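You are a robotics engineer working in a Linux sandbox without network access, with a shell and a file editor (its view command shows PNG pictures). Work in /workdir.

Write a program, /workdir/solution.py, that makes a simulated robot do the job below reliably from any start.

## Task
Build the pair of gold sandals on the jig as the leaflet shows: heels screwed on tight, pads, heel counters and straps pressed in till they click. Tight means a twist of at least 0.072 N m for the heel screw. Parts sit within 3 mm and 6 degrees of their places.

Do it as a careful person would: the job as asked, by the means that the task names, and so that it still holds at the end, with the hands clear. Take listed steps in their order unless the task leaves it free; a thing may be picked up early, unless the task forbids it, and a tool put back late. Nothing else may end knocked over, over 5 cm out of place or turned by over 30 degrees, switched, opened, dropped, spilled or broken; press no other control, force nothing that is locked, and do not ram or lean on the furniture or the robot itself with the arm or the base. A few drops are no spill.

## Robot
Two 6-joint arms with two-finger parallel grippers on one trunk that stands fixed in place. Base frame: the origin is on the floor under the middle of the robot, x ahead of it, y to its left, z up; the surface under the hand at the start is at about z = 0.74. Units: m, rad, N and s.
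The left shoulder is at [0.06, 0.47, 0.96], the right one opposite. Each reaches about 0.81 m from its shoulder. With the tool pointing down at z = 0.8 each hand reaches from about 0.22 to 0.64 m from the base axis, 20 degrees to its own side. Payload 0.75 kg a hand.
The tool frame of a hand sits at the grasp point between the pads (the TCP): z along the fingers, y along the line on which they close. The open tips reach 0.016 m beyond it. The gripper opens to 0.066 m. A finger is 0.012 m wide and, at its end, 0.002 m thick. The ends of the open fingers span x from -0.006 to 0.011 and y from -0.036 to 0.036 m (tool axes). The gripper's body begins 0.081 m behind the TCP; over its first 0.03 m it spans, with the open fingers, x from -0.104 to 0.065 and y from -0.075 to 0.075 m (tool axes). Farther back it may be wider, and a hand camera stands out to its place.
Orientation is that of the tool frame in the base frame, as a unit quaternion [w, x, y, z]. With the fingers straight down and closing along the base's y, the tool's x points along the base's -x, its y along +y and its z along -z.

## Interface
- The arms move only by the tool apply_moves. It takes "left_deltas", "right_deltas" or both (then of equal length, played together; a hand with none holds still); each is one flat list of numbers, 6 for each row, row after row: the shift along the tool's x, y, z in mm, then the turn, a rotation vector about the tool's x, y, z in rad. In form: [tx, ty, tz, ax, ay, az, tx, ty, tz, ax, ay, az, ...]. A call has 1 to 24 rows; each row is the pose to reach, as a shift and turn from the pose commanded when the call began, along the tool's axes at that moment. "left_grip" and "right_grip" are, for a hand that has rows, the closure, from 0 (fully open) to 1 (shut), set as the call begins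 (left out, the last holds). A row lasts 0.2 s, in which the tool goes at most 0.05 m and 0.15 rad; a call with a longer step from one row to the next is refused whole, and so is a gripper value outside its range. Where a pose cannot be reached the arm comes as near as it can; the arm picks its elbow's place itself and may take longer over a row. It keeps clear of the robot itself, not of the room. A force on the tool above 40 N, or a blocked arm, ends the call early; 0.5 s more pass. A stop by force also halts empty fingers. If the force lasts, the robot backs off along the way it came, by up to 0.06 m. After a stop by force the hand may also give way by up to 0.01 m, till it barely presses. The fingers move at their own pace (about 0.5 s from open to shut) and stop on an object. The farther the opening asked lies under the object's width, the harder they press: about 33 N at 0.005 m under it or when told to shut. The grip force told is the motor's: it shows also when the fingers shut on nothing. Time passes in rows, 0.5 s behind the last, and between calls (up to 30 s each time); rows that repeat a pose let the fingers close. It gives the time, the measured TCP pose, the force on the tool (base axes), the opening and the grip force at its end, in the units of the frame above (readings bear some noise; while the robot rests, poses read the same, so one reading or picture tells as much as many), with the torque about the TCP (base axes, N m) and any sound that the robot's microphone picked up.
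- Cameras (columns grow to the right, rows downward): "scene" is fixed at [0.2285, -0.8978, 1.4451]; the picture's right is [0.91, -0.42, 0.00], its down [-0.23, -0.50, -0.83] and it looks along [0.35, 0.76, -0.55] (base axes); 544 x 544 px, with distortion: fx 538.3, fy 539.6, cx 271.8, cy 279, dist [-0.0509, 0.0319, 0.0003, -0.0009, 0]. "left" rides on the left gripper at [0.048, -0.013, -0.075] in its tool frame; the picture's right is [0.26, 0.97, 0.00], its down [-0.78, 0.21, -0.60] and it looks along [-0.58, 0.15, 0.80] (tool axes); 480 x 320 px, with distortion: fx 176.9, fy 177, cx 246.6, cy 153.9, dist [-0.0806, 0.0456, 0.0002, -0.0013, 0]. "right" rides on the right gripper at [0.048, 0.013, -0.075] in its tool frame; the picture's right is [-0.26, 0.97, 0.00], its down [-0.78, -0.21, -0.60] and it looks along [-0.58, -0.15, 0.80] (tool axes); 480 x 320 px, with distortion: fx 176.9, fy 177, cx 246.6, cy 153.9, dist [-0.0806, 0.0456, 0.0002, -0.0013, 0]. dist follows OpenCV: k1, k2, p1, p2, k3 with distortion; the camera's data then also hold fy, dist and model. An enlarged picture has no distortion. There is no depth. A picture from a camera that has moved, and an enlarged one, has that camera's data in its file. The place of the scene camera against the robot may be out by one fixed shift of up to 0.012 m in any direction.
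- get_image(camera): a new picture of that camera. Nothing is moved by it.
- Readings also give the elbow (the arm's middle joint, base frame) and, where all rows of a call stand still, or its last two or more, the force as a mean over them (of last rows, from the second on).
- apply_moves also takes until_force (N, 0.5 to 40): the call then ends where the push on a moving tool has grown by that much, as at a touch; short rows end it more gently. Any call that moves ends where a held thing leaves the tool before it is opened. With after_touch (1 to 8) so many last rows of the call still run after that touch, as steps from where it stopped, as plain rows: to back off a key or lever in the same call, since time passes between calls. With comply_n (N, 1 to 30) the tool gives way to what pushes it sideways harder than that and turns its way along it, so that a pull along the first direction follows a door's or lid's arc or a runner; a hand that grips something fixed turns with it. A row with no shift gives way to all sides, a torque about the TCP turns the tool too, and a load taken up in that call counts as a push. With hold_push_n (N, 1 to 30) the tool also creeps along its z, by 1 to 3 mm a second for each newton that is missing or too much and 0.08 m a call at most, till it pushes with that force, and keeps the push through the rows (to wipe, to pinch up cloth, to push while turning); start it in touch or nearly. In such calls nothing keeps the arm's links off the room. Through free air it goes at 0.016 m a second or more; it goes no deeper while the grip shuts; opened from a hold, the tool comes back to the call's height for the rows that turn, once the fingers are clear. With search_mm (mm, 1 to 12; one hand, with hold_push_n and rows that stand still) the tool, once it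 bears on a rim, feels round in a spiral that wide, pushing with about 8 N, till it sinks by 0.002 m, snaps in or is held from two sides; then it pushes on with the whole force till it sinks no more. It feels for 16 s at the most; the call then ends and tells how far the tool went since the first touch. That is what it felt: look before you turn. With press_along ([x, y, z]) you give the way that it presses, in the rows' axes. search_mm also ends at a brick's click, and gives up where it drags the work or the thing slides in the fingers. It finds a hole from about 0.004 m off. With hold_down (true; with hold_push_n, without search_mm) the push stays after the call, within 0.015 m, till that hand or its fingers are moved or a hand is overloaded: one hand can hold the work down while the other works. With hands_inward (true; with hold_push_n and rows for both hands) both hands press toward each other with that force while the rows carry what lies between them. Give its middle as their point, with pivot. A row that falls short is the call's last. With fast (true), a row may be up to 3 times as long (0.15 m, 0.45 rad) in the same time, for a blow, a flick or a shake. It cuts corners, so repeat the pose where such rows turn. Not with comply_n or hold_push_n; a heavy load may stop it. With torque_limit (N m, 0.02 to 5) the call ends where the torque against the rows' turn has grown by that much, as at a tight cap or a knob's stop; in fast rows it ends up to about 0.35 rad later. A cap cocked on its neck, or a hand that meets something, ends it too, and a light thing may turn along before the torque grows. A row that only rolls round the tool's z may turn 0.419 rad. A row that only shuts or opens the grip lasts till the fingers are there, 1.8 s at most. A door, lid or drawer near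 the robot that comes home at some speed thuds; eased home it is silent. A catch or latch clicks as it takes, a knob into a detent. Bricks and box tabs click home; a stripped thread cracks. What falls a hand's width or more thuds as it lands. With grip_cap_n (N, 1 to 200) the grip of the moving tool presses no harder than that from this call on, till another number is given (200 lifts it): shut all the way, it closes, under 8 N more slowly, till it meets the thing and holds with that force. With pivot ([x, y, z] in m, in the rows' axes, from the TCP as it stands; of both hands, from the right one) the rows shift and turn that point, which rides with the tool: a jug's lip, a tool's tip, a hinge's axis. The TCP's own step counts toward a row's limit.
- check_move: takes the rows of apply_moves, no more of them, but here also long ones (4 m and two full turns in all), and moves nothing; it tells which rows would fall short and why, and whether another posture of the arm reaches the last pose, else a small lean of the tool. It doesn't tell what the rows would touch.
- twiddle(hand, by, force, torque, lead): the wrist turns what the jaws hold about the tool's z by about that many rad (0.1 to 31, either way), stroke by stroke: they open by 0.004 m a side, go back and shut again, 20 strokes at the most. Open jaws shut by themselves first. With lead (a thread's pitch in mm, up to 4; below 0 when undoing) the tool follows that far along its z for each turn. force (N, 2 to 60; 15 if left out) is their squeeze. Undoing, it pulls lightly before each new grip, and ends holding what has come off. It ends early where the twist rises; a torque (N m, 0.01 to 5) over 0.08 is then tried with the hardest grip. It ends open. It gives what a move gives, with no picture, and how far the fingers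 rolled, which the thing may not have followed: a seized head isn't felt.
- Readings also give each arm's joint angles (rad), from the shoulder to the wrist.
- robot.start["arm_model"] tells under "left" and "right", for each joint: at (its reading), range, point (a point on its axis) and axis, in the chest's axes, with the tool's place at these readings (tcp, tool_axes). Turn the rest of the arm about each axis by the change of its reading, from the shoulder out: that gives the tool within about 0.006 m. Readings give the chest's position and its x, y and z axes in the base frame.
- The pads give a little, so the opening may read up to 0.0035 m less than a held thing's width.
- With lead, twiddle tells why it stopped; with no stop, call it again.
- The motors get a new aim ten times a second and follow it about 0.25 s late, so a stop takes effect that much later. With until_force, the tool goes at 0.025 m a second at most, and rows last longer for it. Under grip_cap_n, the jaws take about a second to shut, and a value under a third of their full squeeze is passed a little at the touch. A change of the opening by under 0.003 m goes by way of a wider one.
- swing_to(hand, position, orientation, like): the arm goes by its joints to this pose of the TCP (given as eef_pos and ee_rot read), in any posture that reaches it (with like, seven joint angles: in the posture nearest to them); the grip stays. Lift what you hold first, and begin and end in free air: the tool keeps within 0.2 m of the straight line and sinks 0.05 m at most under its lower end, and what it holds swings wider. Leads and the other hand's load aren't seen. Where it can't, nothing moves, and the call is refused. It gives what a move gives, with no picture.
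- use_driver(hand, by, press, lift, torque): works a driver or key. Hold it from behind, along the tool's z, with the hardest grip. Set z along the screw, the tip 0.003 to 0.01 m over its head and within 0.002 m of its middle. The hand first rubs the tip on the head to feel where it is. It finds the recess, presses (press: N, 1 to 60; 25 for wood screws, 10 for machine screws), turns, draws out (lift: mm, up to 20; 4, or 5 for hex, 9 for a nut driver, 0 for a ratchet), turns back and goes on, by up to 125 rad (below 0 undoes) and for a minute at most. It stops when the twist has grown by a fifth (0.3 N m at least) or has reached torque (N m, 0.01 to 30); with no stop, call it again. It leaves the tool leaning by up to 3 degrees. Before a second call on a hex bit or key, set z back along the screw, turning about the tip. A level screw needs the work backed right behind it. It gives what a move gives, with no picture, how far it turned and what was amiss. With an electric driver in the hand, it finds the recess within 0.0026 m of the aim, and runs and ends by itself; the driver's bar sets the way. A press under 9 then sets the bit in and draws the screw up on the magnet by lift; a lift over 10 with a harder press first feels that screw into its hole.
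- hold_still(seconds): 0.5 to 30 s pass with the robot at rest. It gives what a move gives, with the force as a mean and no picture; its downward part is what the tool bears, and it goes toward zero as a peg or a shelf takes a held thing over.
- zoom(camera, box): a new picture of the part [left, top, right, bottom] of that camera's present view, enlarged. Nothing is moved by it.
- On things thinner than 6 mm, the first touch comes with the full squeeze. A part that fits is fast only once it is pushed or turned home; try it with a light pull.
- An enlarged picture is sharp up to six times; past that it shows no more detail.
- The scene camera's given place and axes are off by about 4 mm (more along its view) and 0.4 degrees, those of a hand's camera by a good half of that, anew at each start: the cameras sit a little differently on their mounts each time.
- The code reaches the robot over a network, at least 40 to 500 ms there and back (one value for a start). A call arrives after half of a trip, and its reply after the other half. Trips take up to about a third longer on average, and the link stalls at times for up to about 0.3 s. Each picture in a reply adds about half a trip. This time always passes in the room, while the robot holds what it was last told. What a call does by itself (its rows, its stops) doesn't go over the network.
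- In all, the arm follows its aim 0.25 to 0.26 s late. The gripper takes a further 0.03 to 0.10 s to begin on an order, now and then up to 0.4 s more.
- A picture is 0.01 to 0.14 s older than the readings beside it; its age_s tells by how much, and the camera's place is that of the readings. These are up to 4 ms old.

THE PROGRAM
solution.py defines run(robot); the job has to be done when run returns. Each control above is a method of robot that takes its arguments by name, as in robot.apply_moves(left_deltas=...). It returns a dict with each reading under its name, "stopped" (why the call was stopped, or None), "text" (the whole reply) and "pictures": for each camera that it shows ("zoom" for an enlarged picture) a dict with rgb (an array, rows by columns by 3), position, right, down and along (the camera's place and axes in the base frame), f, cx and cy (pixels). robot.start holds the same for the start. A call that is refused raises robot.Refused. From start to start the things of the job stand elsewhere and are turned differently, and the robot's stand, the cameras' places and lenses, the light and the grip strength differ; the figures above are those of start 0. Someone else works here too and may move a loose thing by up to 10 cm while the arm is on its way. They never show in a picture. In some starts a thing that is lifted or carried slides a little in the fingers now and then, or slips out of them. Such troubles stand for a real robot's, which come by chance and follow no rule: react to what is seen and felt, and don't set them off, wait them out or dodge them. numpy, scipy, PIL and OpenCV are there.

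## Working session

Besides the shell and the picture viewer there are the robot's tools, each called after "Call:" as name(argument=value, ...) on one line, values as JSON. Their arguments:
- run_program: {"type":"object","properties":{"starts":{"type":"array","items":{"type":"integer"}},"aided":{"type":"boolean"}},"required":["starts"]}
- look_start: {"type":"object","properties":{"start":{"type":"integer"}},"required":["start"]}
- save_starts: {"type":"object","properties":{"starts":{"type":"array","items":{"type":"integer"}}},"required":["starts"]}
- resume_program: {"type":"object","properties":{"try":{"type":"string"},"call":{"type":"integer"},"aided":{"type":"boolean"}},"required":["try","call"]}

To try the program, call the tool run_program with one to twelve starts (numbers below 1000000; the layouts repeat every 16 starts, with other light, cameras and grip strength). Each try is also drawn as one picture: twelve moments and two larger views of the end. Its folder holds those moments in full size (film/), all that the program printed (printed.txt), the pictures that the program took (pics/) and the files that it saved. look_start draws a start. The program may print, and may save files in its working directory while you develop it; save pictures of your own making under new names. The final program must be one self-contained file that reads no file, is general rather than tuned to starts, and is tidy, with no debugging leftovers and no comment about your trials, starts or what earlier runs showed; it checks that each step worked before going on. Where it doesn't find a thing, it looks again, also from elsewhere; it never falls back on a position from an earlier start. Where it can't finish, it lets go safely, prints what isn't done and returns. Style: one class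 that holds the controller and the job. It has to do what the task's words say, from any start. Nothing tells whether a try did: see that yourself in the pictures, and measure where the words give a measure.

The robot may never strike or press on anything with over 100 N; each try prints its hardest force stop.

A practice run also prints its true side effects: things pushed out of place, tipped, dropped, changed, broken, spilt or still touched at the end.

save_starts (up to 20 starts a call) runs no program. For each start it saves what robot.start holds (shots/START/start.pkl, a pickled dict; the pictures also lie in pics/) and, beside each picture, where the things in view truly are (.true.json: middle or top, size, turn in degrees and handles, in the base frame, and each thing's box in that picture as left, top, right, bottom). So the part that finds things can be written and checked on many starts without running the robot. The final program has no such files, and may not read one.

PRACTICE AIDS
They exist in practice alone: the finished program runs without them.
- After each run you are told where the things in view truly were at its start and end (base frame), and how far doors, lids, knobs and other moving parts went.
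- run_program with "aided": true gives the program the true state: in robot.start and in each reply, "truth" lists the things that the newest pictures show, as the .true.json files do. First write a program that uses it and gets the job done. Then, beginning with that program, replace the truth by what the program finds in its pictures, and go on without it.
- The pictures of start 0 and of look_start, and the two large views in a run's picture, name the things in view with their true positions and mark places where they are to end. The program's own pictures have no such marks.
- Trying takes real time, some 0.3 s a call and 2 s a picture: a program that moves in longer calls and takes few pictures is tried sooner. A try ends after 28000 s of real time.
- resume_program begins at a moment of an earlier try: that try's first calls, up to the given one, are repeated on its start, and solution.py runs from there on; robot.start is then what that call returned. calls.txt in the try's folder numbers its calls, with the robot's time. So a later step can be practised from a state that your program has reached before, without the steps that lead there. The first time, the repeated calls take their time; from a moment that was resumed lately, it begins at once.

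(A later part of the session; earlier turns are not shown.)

```bash
cd /workdir; cat src/a_geom.py src/b_mesh.py src/c_models.py
```

```text
import itertools
import math
from types import SimpleNamespace as Record

import cv2
import numpy as np
from scipy import ndimage
from scipy.interpolate import CubicSpline, PchipInterpolator
from scipy.spatial import ConvexHull, cKDTree
from scipy.spatial.transform import Rotation

MM = 1e-3
DEG = math.pi / 180
EX, EY, EZ = np.eye(3)
HANDS = ("left", "right")
OTHER = {"left": "right", "right": "left"}
SIDE = {"left": 1.0, "right": -1.0}


# ---------------------------------------------------------------- poses

def unit(v):
    v = np.asarray(v, float)
    return v / (np.linalg.norm(v, axis=-1, keepdims=True) + 1e-12)


def rot(vector):
    return cv2.Rodrigues(np.asarray(vector, float))[0]


def rotvec(matrix):
    return Rotation.from_matrix(matrix[:3, :3]).as_rotvec()


def pose(position=(0, 0, 0), turn=None):
    """A 4x4 pose from a position and a rotation matrix or vector."""
    out = np.eye(4)
    out[:3, 3] = position
    if turn is not None:
        turn = np.asarray(turn, float)
        out[:3, :3] = turn if turn.ndim == 2 else rot(turn)
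    return out


def inv(frame):
    return pose(-frame[:3, :3].T @ frame[:3, 3], frame[:3, :3].T)


def apply(frame, points):
    return np.asarray(points, float) @ frame[:3, :3].T + frame[:3, 3]


def shifted(frame, shift):
    return pose(frame[:3, 3] + shift, frame[:3, :3])


def nudged(frame, step):
    """The frame shifted and turned about its own origin, both in world axes."""
    return pose(frame[:3, 3] + step[:3], rot(step[3:]) @ frame[:3, :3])


def offset(frame, origin):
    """The step for nudged() that takes origin to frame."""
    return np.r_[frame[:3, 3] - origin[:3, 3], rotvec(frame[:3, :3] @ origin[:3, :3].T)]


def apart(a, b):
    step = offset(a, b)
    return np.linalg.norm(step[:3]), np.linalg.norm(step[3:])


def skew(v):
    return np.array([[0, -v[2], v[1]], [v[2], 0, -v[0]], [-v[1], v[0], 0]])


def wrap(angle):
    return (angle + math.pi) % (2 * math.pi) - math.pi
from a_geom import *  # DEV


# ---------------------------------------------------------------- meshes

(TABLE, MAT, JIG, WHITE, WOOD, CREAM, GOLD, TAN, BRASS, PINK, STEEL, HOLE, BROWN, RED, BLACK,
 ANY) = range(16)


def loft(rings, paint, caps=None, crease=40):
    """A skin of quads over rings of points (mm).

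    paint is one colour, or one for each band, or for each band and place round the ring.
    caps gives the colours of the two ends; None leaves an end open.
    """
    rings = np.asarray(rings, float)
    count, size = rings.shape[:2]
    index = np.arange(count * size).reshape(count, size)
    after = np.roll(index, -1, 1)
    faces = [np.stack([index[:-1], after[:-1], after[1:], index[1:]], -1).reshape(-1, 4)]
    paint = np.asarray(paint)
    paint = np.broadcast_to(paint[:, None] if paint.ndim == 1 else paint, (count - 1, size))
    paints = [paint.ravel()]
    k = np.arange((size - 1) // 2)
    strips = np.stack([k, k + 1, size - 2 - k, size - 1 - k], -1)
    lids = [index[0][strips][:, ::-1], index[-1][strips]]
    points = rings.reshape(-1, 3) * MM
    whole = points[np.vstack(faces + lids)]
    volume = np.sum(whole[:, 0] * np.cross(whole[:, 2] - whole[:, 0], whole[:, 3] - whole[:, 1]))
    for lid, colour in zip(lids, caps or (paint[0, 0], paint[-1, 0])):
        if colour is not None:
            faces.append(lid)
            paints.append(np.full(len(lid), colour))
    faces = np.vstack(faces)
    return Record(points=points, faces=faces[:, ::-1] if volume < -1e-15 else faces,
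                  paint=np.concatenate(paints), crease=crease)


def level(outline, z):
    return np.c_[outline, np.broadcast_to(z, len(outline))]


def circle(x, y, radius, sides=16):
    angle = np.arange(sides) * 2 * math.pi / sides
    radius = radius * 2 / (1 + math.cos(math.pi / sides))
    return np.c_[x + radius * np.cos(angle), y + radius * np.sin(angle)]


def rounded(x, y, length, width, radius, steps=4):
    """The outline of a rectangle with round corners."""
    corners = []
    for k, (sx, sy) in enumerate(((1, 1), (-1, 1), (-1, -1), (1, -1))):
        angle = (k + (np.linspace(0, 1, steps) if steps > 1 else np.array([.5]))) * math.pi / 2
        corners.append(np.c_[x + sx * (length / 2 - radius) + radius * np.cos(angle),
                             y + sy * (width / 2 - radius) + radius * np.sin(angle)])
    return np.vstack(corners)


def slab(outline, low, high, paint, top=None):
    return loft([level(outline, low), level(outline, high)], paint,
                (paint, paint if top is None else top))


def box(low, high, paint):
    (x0, y0, z0), (x1, y1, z1) = low, high
    return slab([(x0, y0), (x1, y0), (x1, y1), (x0, y1)], z0, z1, paint)


def turned(x, y, profile, paint, sides=16, crease=40):
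    """A round piece from (radius, height) pairs."""
    return loft([level(circle(x, y, r, sides), z) for r, z in profile], paint, crease=crease)


def hole(x, y, z, radius):
    return loft([level(circle(x, y, radius), z + 0.05)], HOLE, (None, HOLE))


def mesh(*pieces):
    """Pieces joined into one shape, with the edges that can show in a picture."""
    starts = np.cumsum([0] + [len(p.points) for p in pieces])
    points = np.vstack([p.points for p in pieces])
    faces = np.vstack([p.faces + s for p, s in zip(pieces, starts)])
    paint = np.concatenate([p.paint for p in pieces]).astype(int)
    crease = np.concatenate([np.full(len(p.faces), p.crease * DEG) for p in pieces])
    quads = points[faces]
    span = np.cross(quads[:, 2] - quads[:, 0], quads[:, 3] - quads[:, 1])
    area = np.linalg.norm(span, axis=1) / 2
    normals = span / (2 * area[:, None] + 1e-18)
    sides = {}
    for f, quad in enumerate(faces.tolist()):
        for a, b in zip(quad, quad[1:] + quad[:1]):
            if a != b:
                sides.setdefault((min(a, b), max(a, b)), []).append(f)
    ends = np.array(list(sides))
    pair = np.array([(f[0], f[-1]) for f in sides.values()])
    one, two = pair.T
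    sharp = ((one == two) | (paint[one] != paint[two])
             | (np.sum(normals[one] * normals[two], 1) < np.cos(crease[one])))
    middle = (points.min(0) + points.max(0)) / 2
    bounds = np.cumsum([0] + [len(p.faces) for p in pieces])
    chunks = [np.arange(a, min(a + 96, b)) for first, b in zip(bounds, bounds[1:])
              for a in range(first, b, 96)]
    centres = np.array([quads[c].reshape(-1, 3).mean(0) for c in chunks])
    radii = np.array([np.linalg.norm(quads[c] - m, axis=2).max() for c, m in zip(chunks, centres)])
    return Record(points=points, faces=faces, quads=quads, paint=paint, normals=normals, area=area,
                  planes=np.sum(normals * quads.mean(1), 1), ends=ends, pair=pair, sharp=sharp,
                  middle=middle, radius=np.linalg.norm(points - middle, axis=1).max(),
                  chunks=chunks, centres=centres, radii=radii, tree=None,
                  boxes=np.array([(p.points.min(0), p.points.max(0)) for p in pieces]))


def scatter(shape, count):
    """Points spread evenly over a shape, and the face of each."""
    k = np.arange(count) + 0.5
    face = np.searchsorted(np.cumsum(shape.area), k * shape.area.sum() / count)
    s, t = (k * 0.7548777 % 1)[:, None], (k * 0.5698403 % 1)[:, None]
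    a, b, c, d = shape.quads[face].transpose(1, 0, 2)
    return (a + (b - a) * s) * (1 - t) + (d + (c - d) * s) * t, face


def node(local, parent=None, shape=None, **more):
    """A frame that rides on its parent; with a shape it is a body."""
    return Record(local=np.array(local, float), parent=parent, shape=shape, **more)


def world(frame):
    return frame.local if frame.parent is None else world(frame.parent) @ frame.local


def lineage(frame):
    return [] if frame is None else [frame] + lineage(frame.parent)


def among(thing, things):
    return any(thing is other for other in things)


def cast(eye, rays, bodies):
    """For unit rays from one eye: distance to the first body, its paint there and its number."""
    depth = np.full(len(rays), np.inf)
    paint = np.full(len(rays), ANY)
    which = np.full(len(rays), -1)
    for number, body in enumerate(bodies):
        shape, frame = body.shape, world(body)
        origin, local = apply(inv(frame), eye), rays @ frame[:3, :3]
        centres = shape.centres - origin
        clear = np.sum(centres ** 2, 1) - shape.radii ** 2
        near = centres @ local.T > np.where(clear > 0, np.sqrt(np.abs(clear)), -np.inf)[:, None]
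        if not near.any():
            continue
        height = shape.planes - shape.normals @ origin
        corners = shape.quads - origin
        walls = np.cross(corners, np.roll(corners, -1, 1))
        for c in np.flatnonzero(near.any(1)):
            faces, some = shape.chunks[c], np.flatnonzero(near[c])
            faces = faces[height[faces] < 0]
            inside = walls[faces].reshape(-1, 3) @ local[some].T <= 1e-12
            f, r = np.nonzero(inside.reshape(len(faces), 4, len(some)).all(1))
            f, r = faces[f], some[r]
            reach = height[f] / np.minimum(np.sum(shape.normals[f] * local[r], 1), -1e-9)
            order = np.argsort(-reach)
            order = order[reach[order] < depth[r[order]]]
            depth[r[order]], paint[r[order]] = reach[order], shape.paint[f[order]]
            which[r[order]] = number
    return depth, paint, which
from b_mesh import *  # DEV


# ---------------------------------------------------------------- the kit's shapes (mm)
# The world frame lies on the table under the middle of the board: x towards the toes, z up.

MAT_TOP, JIG_TOP, SOCKET_TOP = 9.0, 17.0, 22.8
SOCKET_X, SOCKET_Y = -76.0, 55.0
HEEL_TOP, SEAT_TOP, TOE_TOP = 45.0, 53.0, 8.0
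SOLE_HOLES = {"screw": (0, 0), "dowel": (14, 0), "counter": (7, 20.5), "wide": (124, 30.5),
              "bow": (168, 24.5)}


def table_shape():
    return mesh(box((-200, -570, -30), (500, 1500, 0), TABLE))


def board_shape():
    pieces = [slab(rounded(0, 0, 339.4, 839.2, 0, 1), 0, MAT_TOP, BROWN, MAT)]
    holders = [(-30, 375, 18, 67, -30, 24.5)]
    for side in (1, -1):
        holders += [(120, side * 285, 18, 67, 120, 24.5), (40, side * 285, 18, 79, 40, 30.5),
                    (-49, side * 285, 46, 59, -35, 20.5)]
        pieces.append(slab(rounded(-76, side * 180, 28.5, 27.5, 2, 3), MAT_TOP, 54, BROWN, WOOD))
        pieces.append(slab(circle(-125, side * 285, 9.8), MAT_TOP, 17, BROWN, WOOD))
    for x, y, length, width, hole_x, hole_y in holders:
        pieces.append(slab(rounded(x, y, length, width, 3.4), MAT_TOP, 16.85, BROWN, WOOD))
        pieces += [hole(hole_x, y + side * hole_y, 16.9, 2.85) for side in (1, -1)]
    return mesh(*pieces)


def jig_shape():
    rings = [level(rounded(15, 0, 270 - 2 * inset, 216 - 2 * inset, 2.5 - inset, 3), z)
             for inset, z in ((0, MAT_TOP), (0, 15), (0.6, 16.4), (2, JIG_TOP))]
    pieces = [loft(rings, JIG, crease=80)]
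    spokes = circle(0, 0, 1, 32)
    square = spokes / np.abs(spokes).max(1)[:, None] * 26.8
    pocket = np.minimum(spokes * 18.65, (16.1, np.inf))
    for side in (1, -1):
        middle = (SOCKET_X, side * SOCKET_Y)
        rings = [level(square + middle, JIG_TOP), level(square + middle, SOCKET_TOP),
                 level(pocket + middle, SOCKET_TOP), level(pocket + middle, JIG_TOP)]
        pieces.append(loft(rings, [ANY, WHITE, ANY], (None, None)))
        pieces += [turned(70, side * y, [(3.3, JIG_TOP), (3.3, 21.6), (2.6, 23.4), (1.3, 24.5)],
                          WHITE, 12, 80) for y in (14.2, 95.8)]
    return mesh(*pieces)


def sole_profile():
    """The sole's inner edge, outer edge and underside along its length, from the screw hole."""
    length = np.array([0, 1, 4, 10, 20, 35, 50, 65, 80, 95, 110, 125, 140, 155, 170, 185, 200, 215,
                       228, 236, 239.3, 240])
    inner = [-1.2, -6.3, -14.1, -20, -24.8, -26.8, -26.35, -25.2, -20.3, -18.25, -23.2, -31.1, -35.75,
             -37, -35.7, -34.15, -30.8, -26.1, -23.3, -17.8, -14, -12]
    outer = [1.2, 6.3, 14.1, 20, 24.8, 26.8, 26.35, 26.6, 28.3, 30.3, 31.9, 33.9, 35.7, 37, 35.7,
             34.15, 30.8, 22.4, 10, -0.9, -7.4, -9.1]
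    edges = CubicSpline(np.arccos(1 - length / 120), np.c_[inner, outer])
    under = PchipInterpolator(np.array([0, 50, 60, 75, 90, 105, 120, 135, 150, 240]) - 29,
                              [45, 45, 44.4, 38, 27.2, 15.3, 5.4, 0.3, 0, 0])
    return lambda x: edges(np.arccos(1 - (x + 29) / 120)), under


def sole_shape(side):
    edges, under = sole_profile()
    x = np.r_[0.15, 1.2, 3.3, 6.5, 11, 17, 24, 32, np.arange(42, 213, 8.5), 220, 227, 232, 236, 238.5,
              239.8] - 29
    rim = np.r_[np.c_[x, edges(x)[:, 0]], np.c_[x, edges(x)[:, 1]][::-1]]
    inward = unit(unit(np.roll(rim, -1, 0) - rim) + unit(rim - np.roll(rim, 1, 0))) @ [[0, 1], [-1, 0]]
    welt = np.interp(rim[:, 0] + 29, [0, 10, 30, 200, 230, 240], [0.2, 2.8, 3.7, 5.4, 0.5, 0.1])
    rings = []
    for inset, z in ((0.8, 0), (0, 6.6), (welt[:, None], 8)):
        ring = rim + inward * inset
        rings.append(level(ring * (1, side), under(ring[:, 0]) + z))
    holes = {(x, sign * y) for x, y in SOLE_HOLES.values() for sign in (1, -1)}
    return mesh(loft(rings, GOLD, (GOLD, CREAM), 85),
                *(hole(x, y, float(under(x)) + 8, 2.56) for x, y in sorted(holes)))


def heel_shape():
    angle = np.linspace(0.558, 2 * math.pi - 0.558, 30)
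    spokes = np.c_[np.cos(angle), np.sin(angle)]
    profile = ((18, 0), (18, 4.1), (17.75, 11), (18.4, 18), (20.35, 25), (21.85, 32), (22.95, 39),
               (24, HEEL_TOP))
    body = loft([level(spokes * r, z) for r, z in profile], [WOOD] + [GOLD] * 6, (TAN, TAN), 50)
    dowel = turned(14, 0, [(2.45, HEEL_TOP), (2.45, 48.4), (1.45, 50)], STEEL, 12, 70)
    return mesh(body, dowel, hole(0, 0, HEEL_TOP, 2.6))


def screw_shape():
    profile = [(1.7, -15), (2.4, -14), (2.4, 0), (4.5, 0), (4.5, 2.8), (3.6, 4)]
    return mesh(turned(0, 0, profile, STEEL, 16, 70))


def pad_shape():
    return mesh(turned(0, 0, [(14.5, 0), (14.5, 5.4)], WHITE, 32))


def pegs(x, y):
    profile = [(1.45, -6.4), (2.38, -4.8), (2.38, 0), (3.83, 0), (3.83, 4.55)]
    return [turned(x, side * y, profile, BRASS, 12, 60) for side in (1, -1)]


def mirrored(values, knots=None):
    """An even spline over -1..1 through values given from the middle outwards."""
    knots = np.linspace(0, 1, len(values)) if knots is None else np.array(knots)
    return CubicSpline(np.r_[-knots[:0:-1], knots], np.r_[values[:0:-1], values])


def counter_wall(along, up):
    """A point on the counter's outside: along runs -1..1 round the heel, up runs 0..1."""
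    top = mirrored([42, 40, 35, 29.4, 24.5, 16.3], [0, 0.25, 0.5, 0.7, 0.85, 1])(along)
    radius = mirrored([27.4, 26.1, 25.25, 27], [0, 0.4, 0.75, 1])(along) + 6 * up * (1 - up) + 0.7 * up
    angle = math.pi + along * 117.4 * DEG
    return np.stack([radius * np.cos(angle), radius * np.sin(angle), top * up], -1)


def counter_shape():
    outside = counter_wall(np.linspace(-1, 1, 25)[:, None], np.linspace(0, 1, 5))
    inside = outside - 3.05 * unit(outside * (1, 1, 0))
    wall = loft(np.hstack([outside, inside[:, ::-1]]), [[GOLD] * 5 + [TAN] * 4 + [GOLD]], (GOLD, GOLD))
    return mesh(wall, *pegs(*SOLE_HOLES["counter"]))


ARCHES = {"wide": ([40.56, 41.06, 40.98, 39.42, 37.0, 34.94, 34.09], [11.06, 10.35, 8.3, 6.62]),
          "bow": ([24.7, 25.3, 26.65, 28.0, 28.7, 28.5, 28.0], [7.0, 6.77, 5.59, 4.14])}


def arch(kind, along):
    """Points on a strap's outside from foot (-1) to foot (1), their normals, and its half width."""
    radii, widths = (mirrored(values) for values in ARCHES[kind])
    angle = along * math.pi / 2
    spoke = np.outer(np.sin(angle), EY) + np.outer(np.cos(angle), EZ)
    radius, slope = radii(along)[:, None], radii(along, 1)[:, None] * 2 / math.pi
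    return spoke * radius + EZ, unit(spoke * radius - np.cross(spoke, EX) * slope), widths(along)


def strap_shape(kind):
    outside, normal, width = arch(kind, np.linspace(-1, 1, 25))
    inside, half = outside - 3.2 * normal, np.outer(width, EX)
    rings = np.stack([outside + half, outside - half, inside - half, inside + half], 1)
    pieces = [loft(rings, [[GOLD, GOLD, TAN, GOLD]], (GOLD, GOLD))] + pegs(0, SOLE_HOLES[kind][1])
    if kind == "bow":
        u, v = circle(0, 0, 1, 12).T
        loop = ((2.5, 3.1, 1.0, 29.6), (7, 6.1, 3.3, 29), (12, 8.7, 4.4, 28.3), (17, 10.55, 4.4, 27.6),
                (21.5, 10.4, 2.6, 26.65), (23, 7.55, 1.5, 26))
        pieces += [loft([np.c_[u * wide, side * y * (1 - 0.04 * u * u), z + v * thick]
                         for y, wide, thick, z in loop], PINK, crease=85) for side in (1, -1)]
        knot = ((-3.5, 0.7), (-1.9, 1), (1.9, 1), (3.5, 0.7))
        pieces.append(loft([np.c_[u * 5.1 * size, y + 0 * u, 29.6 + v * 4.9 * size] for y, size in knot],
                           PINK, crease=85))
    return mesh(*pieces)


# Along a finger, from its tip: z, least and greatest x, inner and outer face beyond the opening.
FINGER = np.array([(16.2, -2.2, 8.2, 0, 2.5), (-17.6, -13, 14.7, 3, 15.5), (-36, -19, 21, 4.3, 23),
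                   (-42, -21, 27, 4.8, 27), (-50, -23, 30, 5.5, 29), (-57, -20, 25, 6, 29),
                   (-81, -20, 25, 6, 29)])


def finger_shape(side, sections=FINGER, caps=None):
    rings = [level([(x0, side * inner), (x1, side * inner), (x1, side * outer), (x0, side * outer)], z)
             for z, x0, x1, inner, outer in sections]
    return mesh(loft(rings, BLACK, caps))


def palm_shape():
    return mesh(box((-22, -70, -125), (25, 70, -83), BLACK), box((-104, -21, -125), (-22, 21, -83), BLACK),
                box((-30, -30, -215), (30, 30, -125), BLACK))


def lens_shape():
    return mesh(box((-14, -14, -28), (14, 14, -1), BLACK))


def link_shape():
    return mesh(box((-25, -25, -20), (25, 25, 320), BLACK))


def driver_shape():
    """The screwdriver, lying along x."""
    profile = ((9, -102), (15, -96), (16, -84), (15.5, -45), (13, -15), (13.5, -2), (9, 6))
    handle = turned(0, 0, profile, [RED, RED, BLACK, BLACK, RED, RED])
    shaft = turned(0, 0, [(3, 6), (3, 102)], STEEL, 8)
    for piece in (handle, shaft):
        piece.points = np.roll(piece.points, 1, 1)
    return mesh(handle, shaft)


def leaflet_shape():
    """The space left to the leaflet, from the middle of its lower edge: z runs up the sheet."""
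    return mesh(box((0, -240, 0), (60, 240, 340), ANY))
```

```bash
cd /workdir; cat src/d_vision.py src/e_arm.py
```

```text
from b_mesh import *  # DEV


# ---------------------------------------------------------------- pictures

# For each paint: mean and spread of log brightness, warmth and redness, against the table top.
COLOURS = np.array([
    [0.00, 0.00, 0.00, 0.22, 0.07, 0.04],
    [-0.55, -0.36, -0.22, 0.25, 0.10, 0.06],
    [-0.58, -0.14, 0.06, 0.25, 0.07, 0.04],
    [0.25, -0.04, 0.02, 0.30, 0.07, 0.05],
    [-0.25, 0.52, -0.06, 0.35, 0.18, 0.06],
    [0.25, 0.24, 0.01, 0.20, 0.10, 0.05],
    [-0.30, 0.50, -0.12, 0.40, 0.18, 0.08],
    [-0.15, 0.45, -0.02, 0.40, 0.14, 0.06],
    [-0.40, 0.90, -0.22, 0.50, 0.35, 0.12],
    [-0.25, 0.35, 0.55, 0.40, 0.16, 0.20],
    [-0.40, -0.08, 0.00, 0.60, 0.14, 0.09],
    [-1.20, 0.30, -0.03, 0.50, 0.35, 0.12],
    [-0.90, 0.55, -0.10, 0.40, 0.25, 0.10],
    [-0.55, 0.90, 0.50, 0.40, 0.25, 0.18],
    [-1.70, -0.05, 0.02, 0.45, 0.14, 0.08],
    [-0.60, 0.00, 0.00, 1.50, 0.90, 0.60]])


def tones(rgb):
    """Log brightness, warmth (red over blue) and redness (magenta over green)."""
    r, g, b = np.moveaxis(np.log(np.asarray(rgb, np.float32) + 6), -1, 0)
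    return np.stack([(r + g + b) / 3, r - b, (r + b) / 2 - g], -1)


def misfit(tone, paint):
    """The squared distance of tones from what a paint should look like."""
    return np.sum(((tone - COLOURS[paint, :3]) / COLOURS[paint, 3:]) ** 2, -1)


def likeness(tone, paint):
    return (1 + misfit(tone, paint) / 5) ** -4 / np.prod(COLOURS[paint, 3:])


def make_view(picture, camera, blinds=()):
    """An undistorted picture, with the frame of its camera and the robot's parts as they stood."""
    rgb = picture["rgb"]
    tone = tones(rgb[::4, ::4]).reshape(-1, 3)
    grey = tone[(np.abs(tone[:, 1] - 0.05) < 0.22) & (np.abs(tone[:, 2]) < 0.1) & (tone[:, 0] > 4.7)]
    white = np.median(grey, 0) if len(grey) > 100 else np.array([5.15, 0.06, -0.02])
    return Record(rgb=rgb, camera=camera, blinds=list(blinds), f=float(picture["f"]), white=white,
                  centre=np.array([picture["cx"], picture["cy"]], float) - PIXEL_MIDDLE,
                  size=np.array(rgb.shape[1::-1]),
                  smooth=cv2.GaussianBlur(rgb.astype(np.float32), (0, 0), 0.7))


PIXEL_MIDDLE = 0.5


def project(view, points):
    """Pixels and depths of world points."""
    seen = apply(inv(world(view.camera)), points)
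    return view.centre + view.f * seen[..., :2] / np.maximum(seen[..., 2:], 1e-4), seen[..., 2]


def sight(view, pixels):
    """The eye and the unit rays through pixels."""
    frame = world(view.camera)
    rays = np.c_[(np.reshape(pixels, (-1, 2)) - view.centre) / view.f]
    return frame[:3, 3], unit(level(rays, 1.0) @ frame[:3, :3].T)


def framed(view, pixels, margin=0):
    return np.all((pixels >= margin) & (pixels <= view.size - 1 - margin), -1)


def lookup(image, pixels):
    flat = np.reshape(pixels, (-1, 2)).astype(np.float32)
    rows = np.zeros((len(flat) // 1024 + 1, 1024, 2), np.float32)
    rows.reshape(-1, 2)[:len(flat)] = flat
    values = cv2.remap(image, rows, None, cv2.INTER_LINEAR, borderMode=cv2.BORDER_REPLICATE)
    values = values.reshape((-1,) + image.shape[2:])[:len(flat)]
    return values.reshape(np.shape(pixels)[:-1] + image.shape[2:])


def pixel_grid(view, step):
    return np.stack(np.meshgrid(*(np.arange(step / 2, n, step) for n in view.size)), -1)


def balance(view, bodies):
    """Work out the picture's exposure and colour cast from the surfaces it should show."""
    pixels = pixel_grid(view, 16).reshape(-1, 2)
    paint = cast(*sight(view, pixels), bodies + view.blinds)[1]
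    rgb = lookup(view.smooth, pixels)
    tone = tones(rgb) - COLOURS[paint, :3]
    fair = np.all(np.abs(tone - view.white) < (1.0, 0.22, 0.12), 1) & (rgb.max(1) < 250)
    plain = fair & np.isin(paint, (TABLE, MAT, JIG, WHITE, CREAM))
    if plain.sum() > 12:
        view.white = np.median(tone[plain], 0)


def outline(view, body, bodies, spacing):
    """Points along the edges of a body that should show, with the paint on either side."""
    shape, frame = body.shape, world(body)
    eye = world(view.camera)[:3, 3]
    facing = (shape.normals @ apply(inv(frame), eye) > shape.planes)[shape.pair]
    rim = facing[:, 0] != facing[:, 1]
    edges = np.flatnonzero(rim | (shape.sharp & facing[:, 0]))
    a, b = apply(frame, shape.points)[shape.ends[edges].T]
    cuts = np.ceil(np.linalg.norm(b - a, axis=1) / 0.01 + 1e-9).astype(int)
    edge = np.repeat(np.arange(len(edges)), cuts)
    share = 1 / cuts[edge]
    begin = (np.arange(len(edge)) - (np.cumsum(cuts) - cuts)[edge]) * share
    (p, q), depth = project(view, a[edge] + (b - a)[edge] * np.array([begin, begin + share])[..., None])
    shown = (depth.min(0) > 0.02) & (framed(view, p) | framed(view, q))
    length = np.linalg.norm(q - p, axis=1) * shown
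    marks = np.arange(spacing / 2, length.sum(), max(spacing, length.sum() / 500))
    k = np.searchsorted(np.cumsum(length), marks)
    along = begin[k] + share[k] * (1 - (np.cumsum(length)[k] - marks) / length[k])
    points = a[edge[k]] + (b - a)[edge[k]] * along[:, None]
    pixels, depth = project(view, points)
    normals = unit(q - p)[k] @ [[0, 1], [-1, 0]]
    probes = pixels + np.array([0, -2.2, 2.2])[:, None, None] * normals
    reach, paint, _ = (v.reshape(3, -1) for v in cast(*sight(view, probes), bodies + view.blinds))
    distance = np.linalg.norm(points - eye, axis=1)
    keep = (framed(view, pixels, 4) & (reach[0] > distance - 0.6 * MM)
            & (reach[1:].min(0) > distance - 0.012 - 12 * depth / view.f))
    return Record(view=view, body=body, points=apply(inv(frame), points[keep]), pixels=pixels[keep],
                  normals=normals[keep], paint=paint[1:, keep], scale=view.f / depth[keep],
                  edge=edges[edge[k]][keep], along=along[keep])


def find_edges(trace, reach, choices=4):
    """Search across each outline point for steps in colour that could be that edge."""
    view = trace.view
    steps = np.arange(-reach - 3, reach + 4)
    line = trace.pixels[:, None] + steps[:, None] * trace.normals[:, None]
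    tangent = (trace.normals @ [[0, 1], [-1, 0]])[:, None]
    rgb = sum(lookup(view.smooth, line + k * tangent) for k in (-1.2, 0, 1.2)) / 3
    change = rgb[:, 2:] - rgb[:, :-2]
    grey = change.mean(2, keepdims=True)
    slope = np.sqrt(grey[..., 0] ** 2 + 1.5 * np.sum((change - grey) ** 2, 2))
    before, here, after = slope[:, 1:-3], slope[:, 2:-2], slope[:, 3:-1]
    tone = tones(rgb) - view.white
    burnt = rgb.max(2) > 248
    fits = []
    for part, paint in zip((slice(0, -6), slice(6, None)), trace.paint):
        wrong = misfit(tone[:, part], paint[:, None])
        bright = (COLOURS[paint, 0] > -0.45)[:, None]
        fits.append(np.where(burnt[:, part] & bright, np.minimum(wrong, 8), wrong))
    plausible = 1 / (1 + (fits[0] / 14) ** 2) / (1 + (fits[1] / 14) ** 2)
    weight = here ** 2 / (here ** 2 + 12 ** 2) * plausible
    weight *= (here >= before) & (here > after) & (here > 3.5) & framed(view, line[:, 3:-3], 2)
    place = steps[3:-3] + 0.5 * (after - before) / np.maximum(2 * here - before - after, 1e-3)
    best = np.argsort(-weight, 1)[:, :choices]
    trace.weight = np.take_along_axis(weight, best, 1)
    trace.found = np.where(trace.weight > 0, np.take_along_axis(place, best, 1), 0)
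    trace.trust = np.where(trace.paint[0] == trace.paint[1], 0.4, 1.0)
    return trace


def edge_errors(trace, blur):
    """How far each outline point is from its likely edge (pixels), how sure that is, and the
    change of that distance with the point's place."""
    view = trace.view
    points = apply(world(trace.body), trace.points)
    pixels, depth = project(view, points)
    gaps = trace.found - np.sum((pixels - trace.pixels) * trace.normals, 1)[:, None]
    spread = np.hypot(blur, 0.2 * MM * trace.scale)
    votes = trace.weight * np.exp(-0.5 * (gaps / spread[:, None]) ** 2)
    total = votes.sum(1)
    error = np.sum(votes * gaps, 1) / (total + 1e-12)
    slant = np.sum((pixels - view.centre) * trace.normals, 1) / view.f
    pull = np.c_[trace.normals, -slant] * (view.f / depth)[:, None] @ world(view.camera)[:3, :3].T
    return Record(points=points, error=error, sure=total / (total + 0.15), spread=spread, pull=pull)


def spread(position, angle):
    """The information of a pose known to so many mm and degrees (one value, or one an axis)."""
    sigma = np.r_[np.broadcast_to(position, 3) * MM, np.broadcast_to(angle, 3) * DEG]
    return np.diag(sigma ** -2.0)


def loose(frame, information, about=None):
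    """A frame that a fit may move, with what is known of it beforehand (in its parent's axes)."""
    return Record(frame=frame, information=information,
                  about=(frame.local if about is None else about).copy())


def levers(frame, points, pull):
    """How distances along pull change when a frame is nudged in its parent's axes."""
    axes = np.eye(3) if frame.parent is None else world(frame.parent)[:3, :3]
    return np.c_[pull @ axes, np.cross(points - world(frame)[:3, 3], pull) @ axes]


def fit(views, targets, bodies, free, reaches=(10, 4)):
    """Move the free frames till the targets' edges lie on the edges in the pictures.

    Gives, for each target, the share of its outline that was found and how many points showed,
    and for each free frame the covariance that is left.
    """
    size = 6 * len(free)
    for reach in reaches:
        traces = [outline(view, body, bodies, 4 if reach < 8 else 6)
                  for view in views for body in targets]
        traces = [find_edges(trace, reach) for trace in traces if len(trace.points)]
        for blur in np.geomspace(reach / 2, max(reach / 7, 0.6), 5):
            normal, right = np.zeros((size, size)), np.zeros(size)
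            for k, item in enumerate(free):
                block = slice(6 * k, 6 * k + 6)
                normal[block, block] = item.information
                right[block] = item.information @ offset(item.about, item.frame.local)
            for trace in traces:
                seen = edge_errors(trace, blur)
                rows = np.zeros((len(seen.error), size))
                for k, item in enumerate(free):
                    sign = (among(item.frame, lineage(trace.body))
                            - among(item.frame, lineage(trace.view.camera)))
                    if sign:
                        rows[:, 6 * k:6 * k + 6] = sign * levers(item.frame, seen.points, seen.pull)
                weight = 0.5 * seen.sure * trace.trust / seen.spread ** 2
                normal += rows.T @ (rows * weight[:, None])
                right += rows.T @ (weight * seen.error)
            for item, step in zip(free, np.linalg.solve(normal, right).reshape(-1, 6)):
                item.frame.local = nudged(item.frame.local, step)
    found, shown = np.zeros((2, len(targets)))
    for trace in traces:
        k = next(k for k, body in enumerate(targets) if body is trace.body)
        found[k] += np.sum(np.minimum(edge_errors(trace, 0.8).sure / 0.7, 1) * trace.trust)
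        shown[k] += trace.trust.sum()
    covariance = np.linalg.inv(normal)
    return Record(share=found / np.maximum(shown, 1), shown=shown, found=found, traces=traces,
                  covariance=[covariance[k:k + 6, k:k + 6] for k in range(0, size, 6)])


def paint_maps(view, paints, blur):
    """For each paint, how likely each pixel shows it."""
    tone = tones(view.smooth) - view.white
    tone[view.smooth.min(2) > 235] = 0
    odds = {p: likeness(tone, p) for p in (TABLE, MAT, JIG, WHITE, WOOD, CREAM, GOLD, BLACK, ANY)}
    total = sum(odds.values())
    return [cv2.GaussianBlur((odds[p] / total).astype(np.float32), (0, 0), blur) for p in paints]


def search_pose(view, points, paints, pivot, sigma, rounds=12, crowd=360):
    """The step about a pivot that lays painted world points on like colours in the picture."""
    kinds, kind = np.unique(paints, return_inverse=True)
    weight = 1 / np.sqrt(np.bincount(kind))[kind]
    camera = inv(world(view.camera))
    random = np.random.default_rng(0)
    sigma = np.asarray(sigma, float)
    mean, covariance = np.zeros(6), np.eye(6)
    for turn in range(rounds):
        if turn % 4 == 0:
            maps = np.array(paint_maps(view, list(kinds) + [BLACK], 6 / (1 + turn / 2)))
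            maps = np.pad(maps[:-1] - 0.35 * (1 - maps[-1]), ((0, 0), (1, 1), (1, 1)))
        draws = random.multivariate_normal(mean, covariance, crowd * (4 if turn == 0 else 1))
        steps = draws * sigma
        axes = (camera[:3, :3] @ Rotation.from_rotvec(steps[:, 3:]).as_matrix()).astype(np.float32)
        seen = axes @ (points - pivot).T.astype(np.float32)
        seen += apply(camera, pivot + steps[:, :3])[:, :, None]
        scale = view.f / np.maximum(seen[:, 2], 1e-3)
        u, v = (np.clip(seen[:, k] * scale + view.centre[k] + 1.5, 0, view.size[k] + 1).astype(int)
                for k in (0, 1))
        score = maps[kind, v, u] @ weight / weight.sum() - 0.0005 * np.sum(draws ** 2, 1)
        best = draws[np.argsort(-score)[:crowd // 12]]
        mean, covariance = best.mean(0), 1.2 * np.cov(best.T) + 1e-6 * np.eye(6)
    return mean * sigma
from a_geom import *  # DEV


# ---------------------------------------------------------------- arms

UPPER_ARM = np.array([0.05955, 0.0, 0.3])
FOREARM, WRIST = 0.3, 0.1997
TOOL_AXES = np.array([[0.0, 0, 1], [0, 1, 0], [-1, 0, 0]])
DOWN = np.diag([-1.0, 1, -1])
JOINT_LOW = np.array([-1.4, -0.9, 0.42, -2.0, 0.22, -2.9])
JOINT_HIGH = np.array([1.5, 1.17, 2.75, 2.0, 2.05, 2.9])
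STIFFNESS = np.array([43.0, 63, 210, 10.4, 37, 10.4])


def chain(hand, joints):
    """The tool's pose from the shoulder, with each joint's axis and a point on it."""
    sign = -SIDE[hand]
    steps = ((EZ * sign, 0, np.zeros(3)), (EY, 0, UPPER_ARM), (EY, -math.pi / 2, EX * FOREARM),
             (EX * sign, 0, np.zeros(3)), (EY, 0, np.zeros(3)), (EX * sign, 0, EX * WRIST))
    turn, point, axes, points = np.eye(3), np.zeros(3), [], []
    for angle, (axis, zero, link) in zip(joints, steps):
        axes.append(turn @ axis)
        points.append(point)
        turn = turn @ rot(axis * (angle + zero))
        point = point + turn @ link
    return pose(point, turn @ TOOL_AXES), np.array(axes), np.array(points)


def forward(hand, joints):
    return chain(hand, joints)[0]


def jacobian(hand, joints):
    tool, axes, points = chain(hand, joints)
    return np.vstack([np.cross(axes, tool[:3, 3] - points).T, axes.T])


def inverse(hand, tools):
    """Joint angles (elbow up, wrist bent down) for tool poses given from the shoulder."""
    sign, upper = -SIDE[hand], np.linalg.norm(UPPER_ARM)
    x, y, z = np.moveaxis(tools[..., :3, 3] - tools[..., :3, 2] * WRIST, -1, 0)
    swing, reach = np.arctan2(y, x), np.sqrt(x * x + y * y + z * z)
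    rise = np.arcsin(z / reach)
    shoulder = np.arccos(np.clip((upper ** 2 + reach ** 2 - FOREARM ** 2) / (2 * upper * reach), -1, 1))
    pitch = np.arcsin(np.clip(upper * np.sin(shoulder) / FOREARM, -1, 1)) - rise
    lift = math.atan2(UPPER_ARM[2], UPPER_ARM[0]) - rise - shoulder
    ahead = np.stack([np.cos(swing) * np.cos(pitch), np.sin(swing) * np.cos(pitch), -np.sin(pitch)], -1)
    aside = np.stack([-np.sin(swing), np.cos(swing), 0 * swing], -1)
    rest = np.stack([ahead, aside, np.cross(ahead, aside)], -2) @ tools[..., :3, :3] @ TOOL_AXES.T
    return np.stack([sign * swing, lift, pitch - lift + math.pi / 2,
                     sign * np.arctan2(rest[..., 1, 0], -rest[..., 2, 0]),
                     np.arccos(np.clip(rest[..., 0, 0], -1, 1)),
                     sign * np.arctan2(rest[..., 0, 1], rest[..., 0, 2])], -1)


def leeway(joints):
    """How far the joints are from the nearest end of their useful range (rad)."""
    return np.minimum(joints - JOINT_LOW, JOINT_HIGH - joints).min(-1)


def lag(hand, joints):
    """How far a command must lie from the joints: the sag, and the friction either way."""
    tool, axes, points = chain(hand, joints)
    masses = ((0.8, 0.3 * points[1] + 0.7 * points[2], 2), (0.75, 0.35 * points[2] + 0.65 * points[3], 3),
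              (0.75, apply(tool, (-0.02, 0, -0.11)), 6))
    load = np.zeros(6)
    for mass, centre, count in masses:
        load[:count] += np.sum(axes * np.cross(centre - points, -9.81 * mass * EZ), 1)[:count]
    sag = -load * (0, 3.4, 1.8, 0, 6.0, 0)
    friction = np.array([2.2, 7, 7.5, 2.3, 2.8, 3.5]) + np.abs(load) * (0, 2.1, 0, 0, 0, 0)
    return sag * 1e-3, friction * 1e-3


MOUNTS = {"left": pose((0.048, -0.013, -0.075), (-0.5443, -0.4189, 1.2644)),
          "right": pose((0.048, 0.013, -0.075), (-0.4485, -0.5834, 1.759))}
# What the readings may be out by: six joint zeros, the camera on its mount, the shoulder's place.
BIAS_SPREAD = np.r_[0.03, 0.01, 0.01, 0.06, 0.06, 0.06, [0.002] * 3, [0.004] * 3, [0.015] * 3]
WIDEST = 0.066


def read_joints(hand, reply):
    """Joint angles from a reply, sharpened with its finer reading of the tool's pose."""
    w, x, y, z = reply[hand + "_ee_rot"]
    tool = pose(reply[hand + "_eef_pos"] - shoulder_of(hand), Rotation.from_quat([x, y, z, w]).as_matrix())
    joints = np.delete(reply[hand + "_joint angles"], 2)
    weight = np.array([8.0, 8, 8, 1, 1, 1])
    rows = jacobian(hand, joints) * weight[:, None]
    wrong = offset(tool, forward(hand, joints)) * weight
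    return joints + np.linalg.solve(rows.T @ rows + np.eye(6), rows.T @ wrong)


def shoulder_of(hand):
    return np.array([0.06, 0.47 * SIDE[hand], 0.96])


def tool_at(arm, joints):
    """Where the tool truly is, in the world, at these readings."""
    return shifted(arm.base, arm.bias[12:]) @ forward(arm.hand, joints + arm.bias[:6])


def joints_for(arm, tools):
    """The readings at which the tool truly has these world poses."""
    return inverse(arm.hand, inv(shifted(arm.base, arm.bias[12:])) @ tools) - arm.bias[:6]


def mount_of(arm):
    return nudged(MOUNTS[arm.hand], arm.bias[6:12])


def calibrate(arm):
    """Fit the arm's biases to all the camera poses that pictures have given so far."""
    for _ in range(6 if len(arm.sightings) < 10 else 2):
        normal, right = np.diag(BIAS_SPREAD ** -2), -arm.bias / BIAS_SPREAD ** 2
        base = shifted(arm.base, arm.bias[12:])
        for joints, seen, information in arm.sightings:
            tool, axes, points = chain(arm.hand, joints + arm.bias[:6])
            tool, axes = base @ tool, axes @ base[:3, :3].T
            camera = tool @ mount_of(arm)
            rows = np.zeros((6, 15))
            rows[:3, :6], rows[3:, :6] = np.cross(axes, camera[:3, 3] - apply(base, points)).T, axes.T
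            rows[:3, 6:9] = rows[3:, 9:12] = tool[:3, :3]
            rows[:3, 12:] = np.eye(3)
            wrong = offset(seen, camera)
            pull = rows.T @ information / math.sqrt(1 + wrong @ information @ wrong / 12)
            normal, right = normal + pull @ rows, right + pull @ wrong
        arm.bias = arm.bias + np.linalg.solve(normal, right)
```

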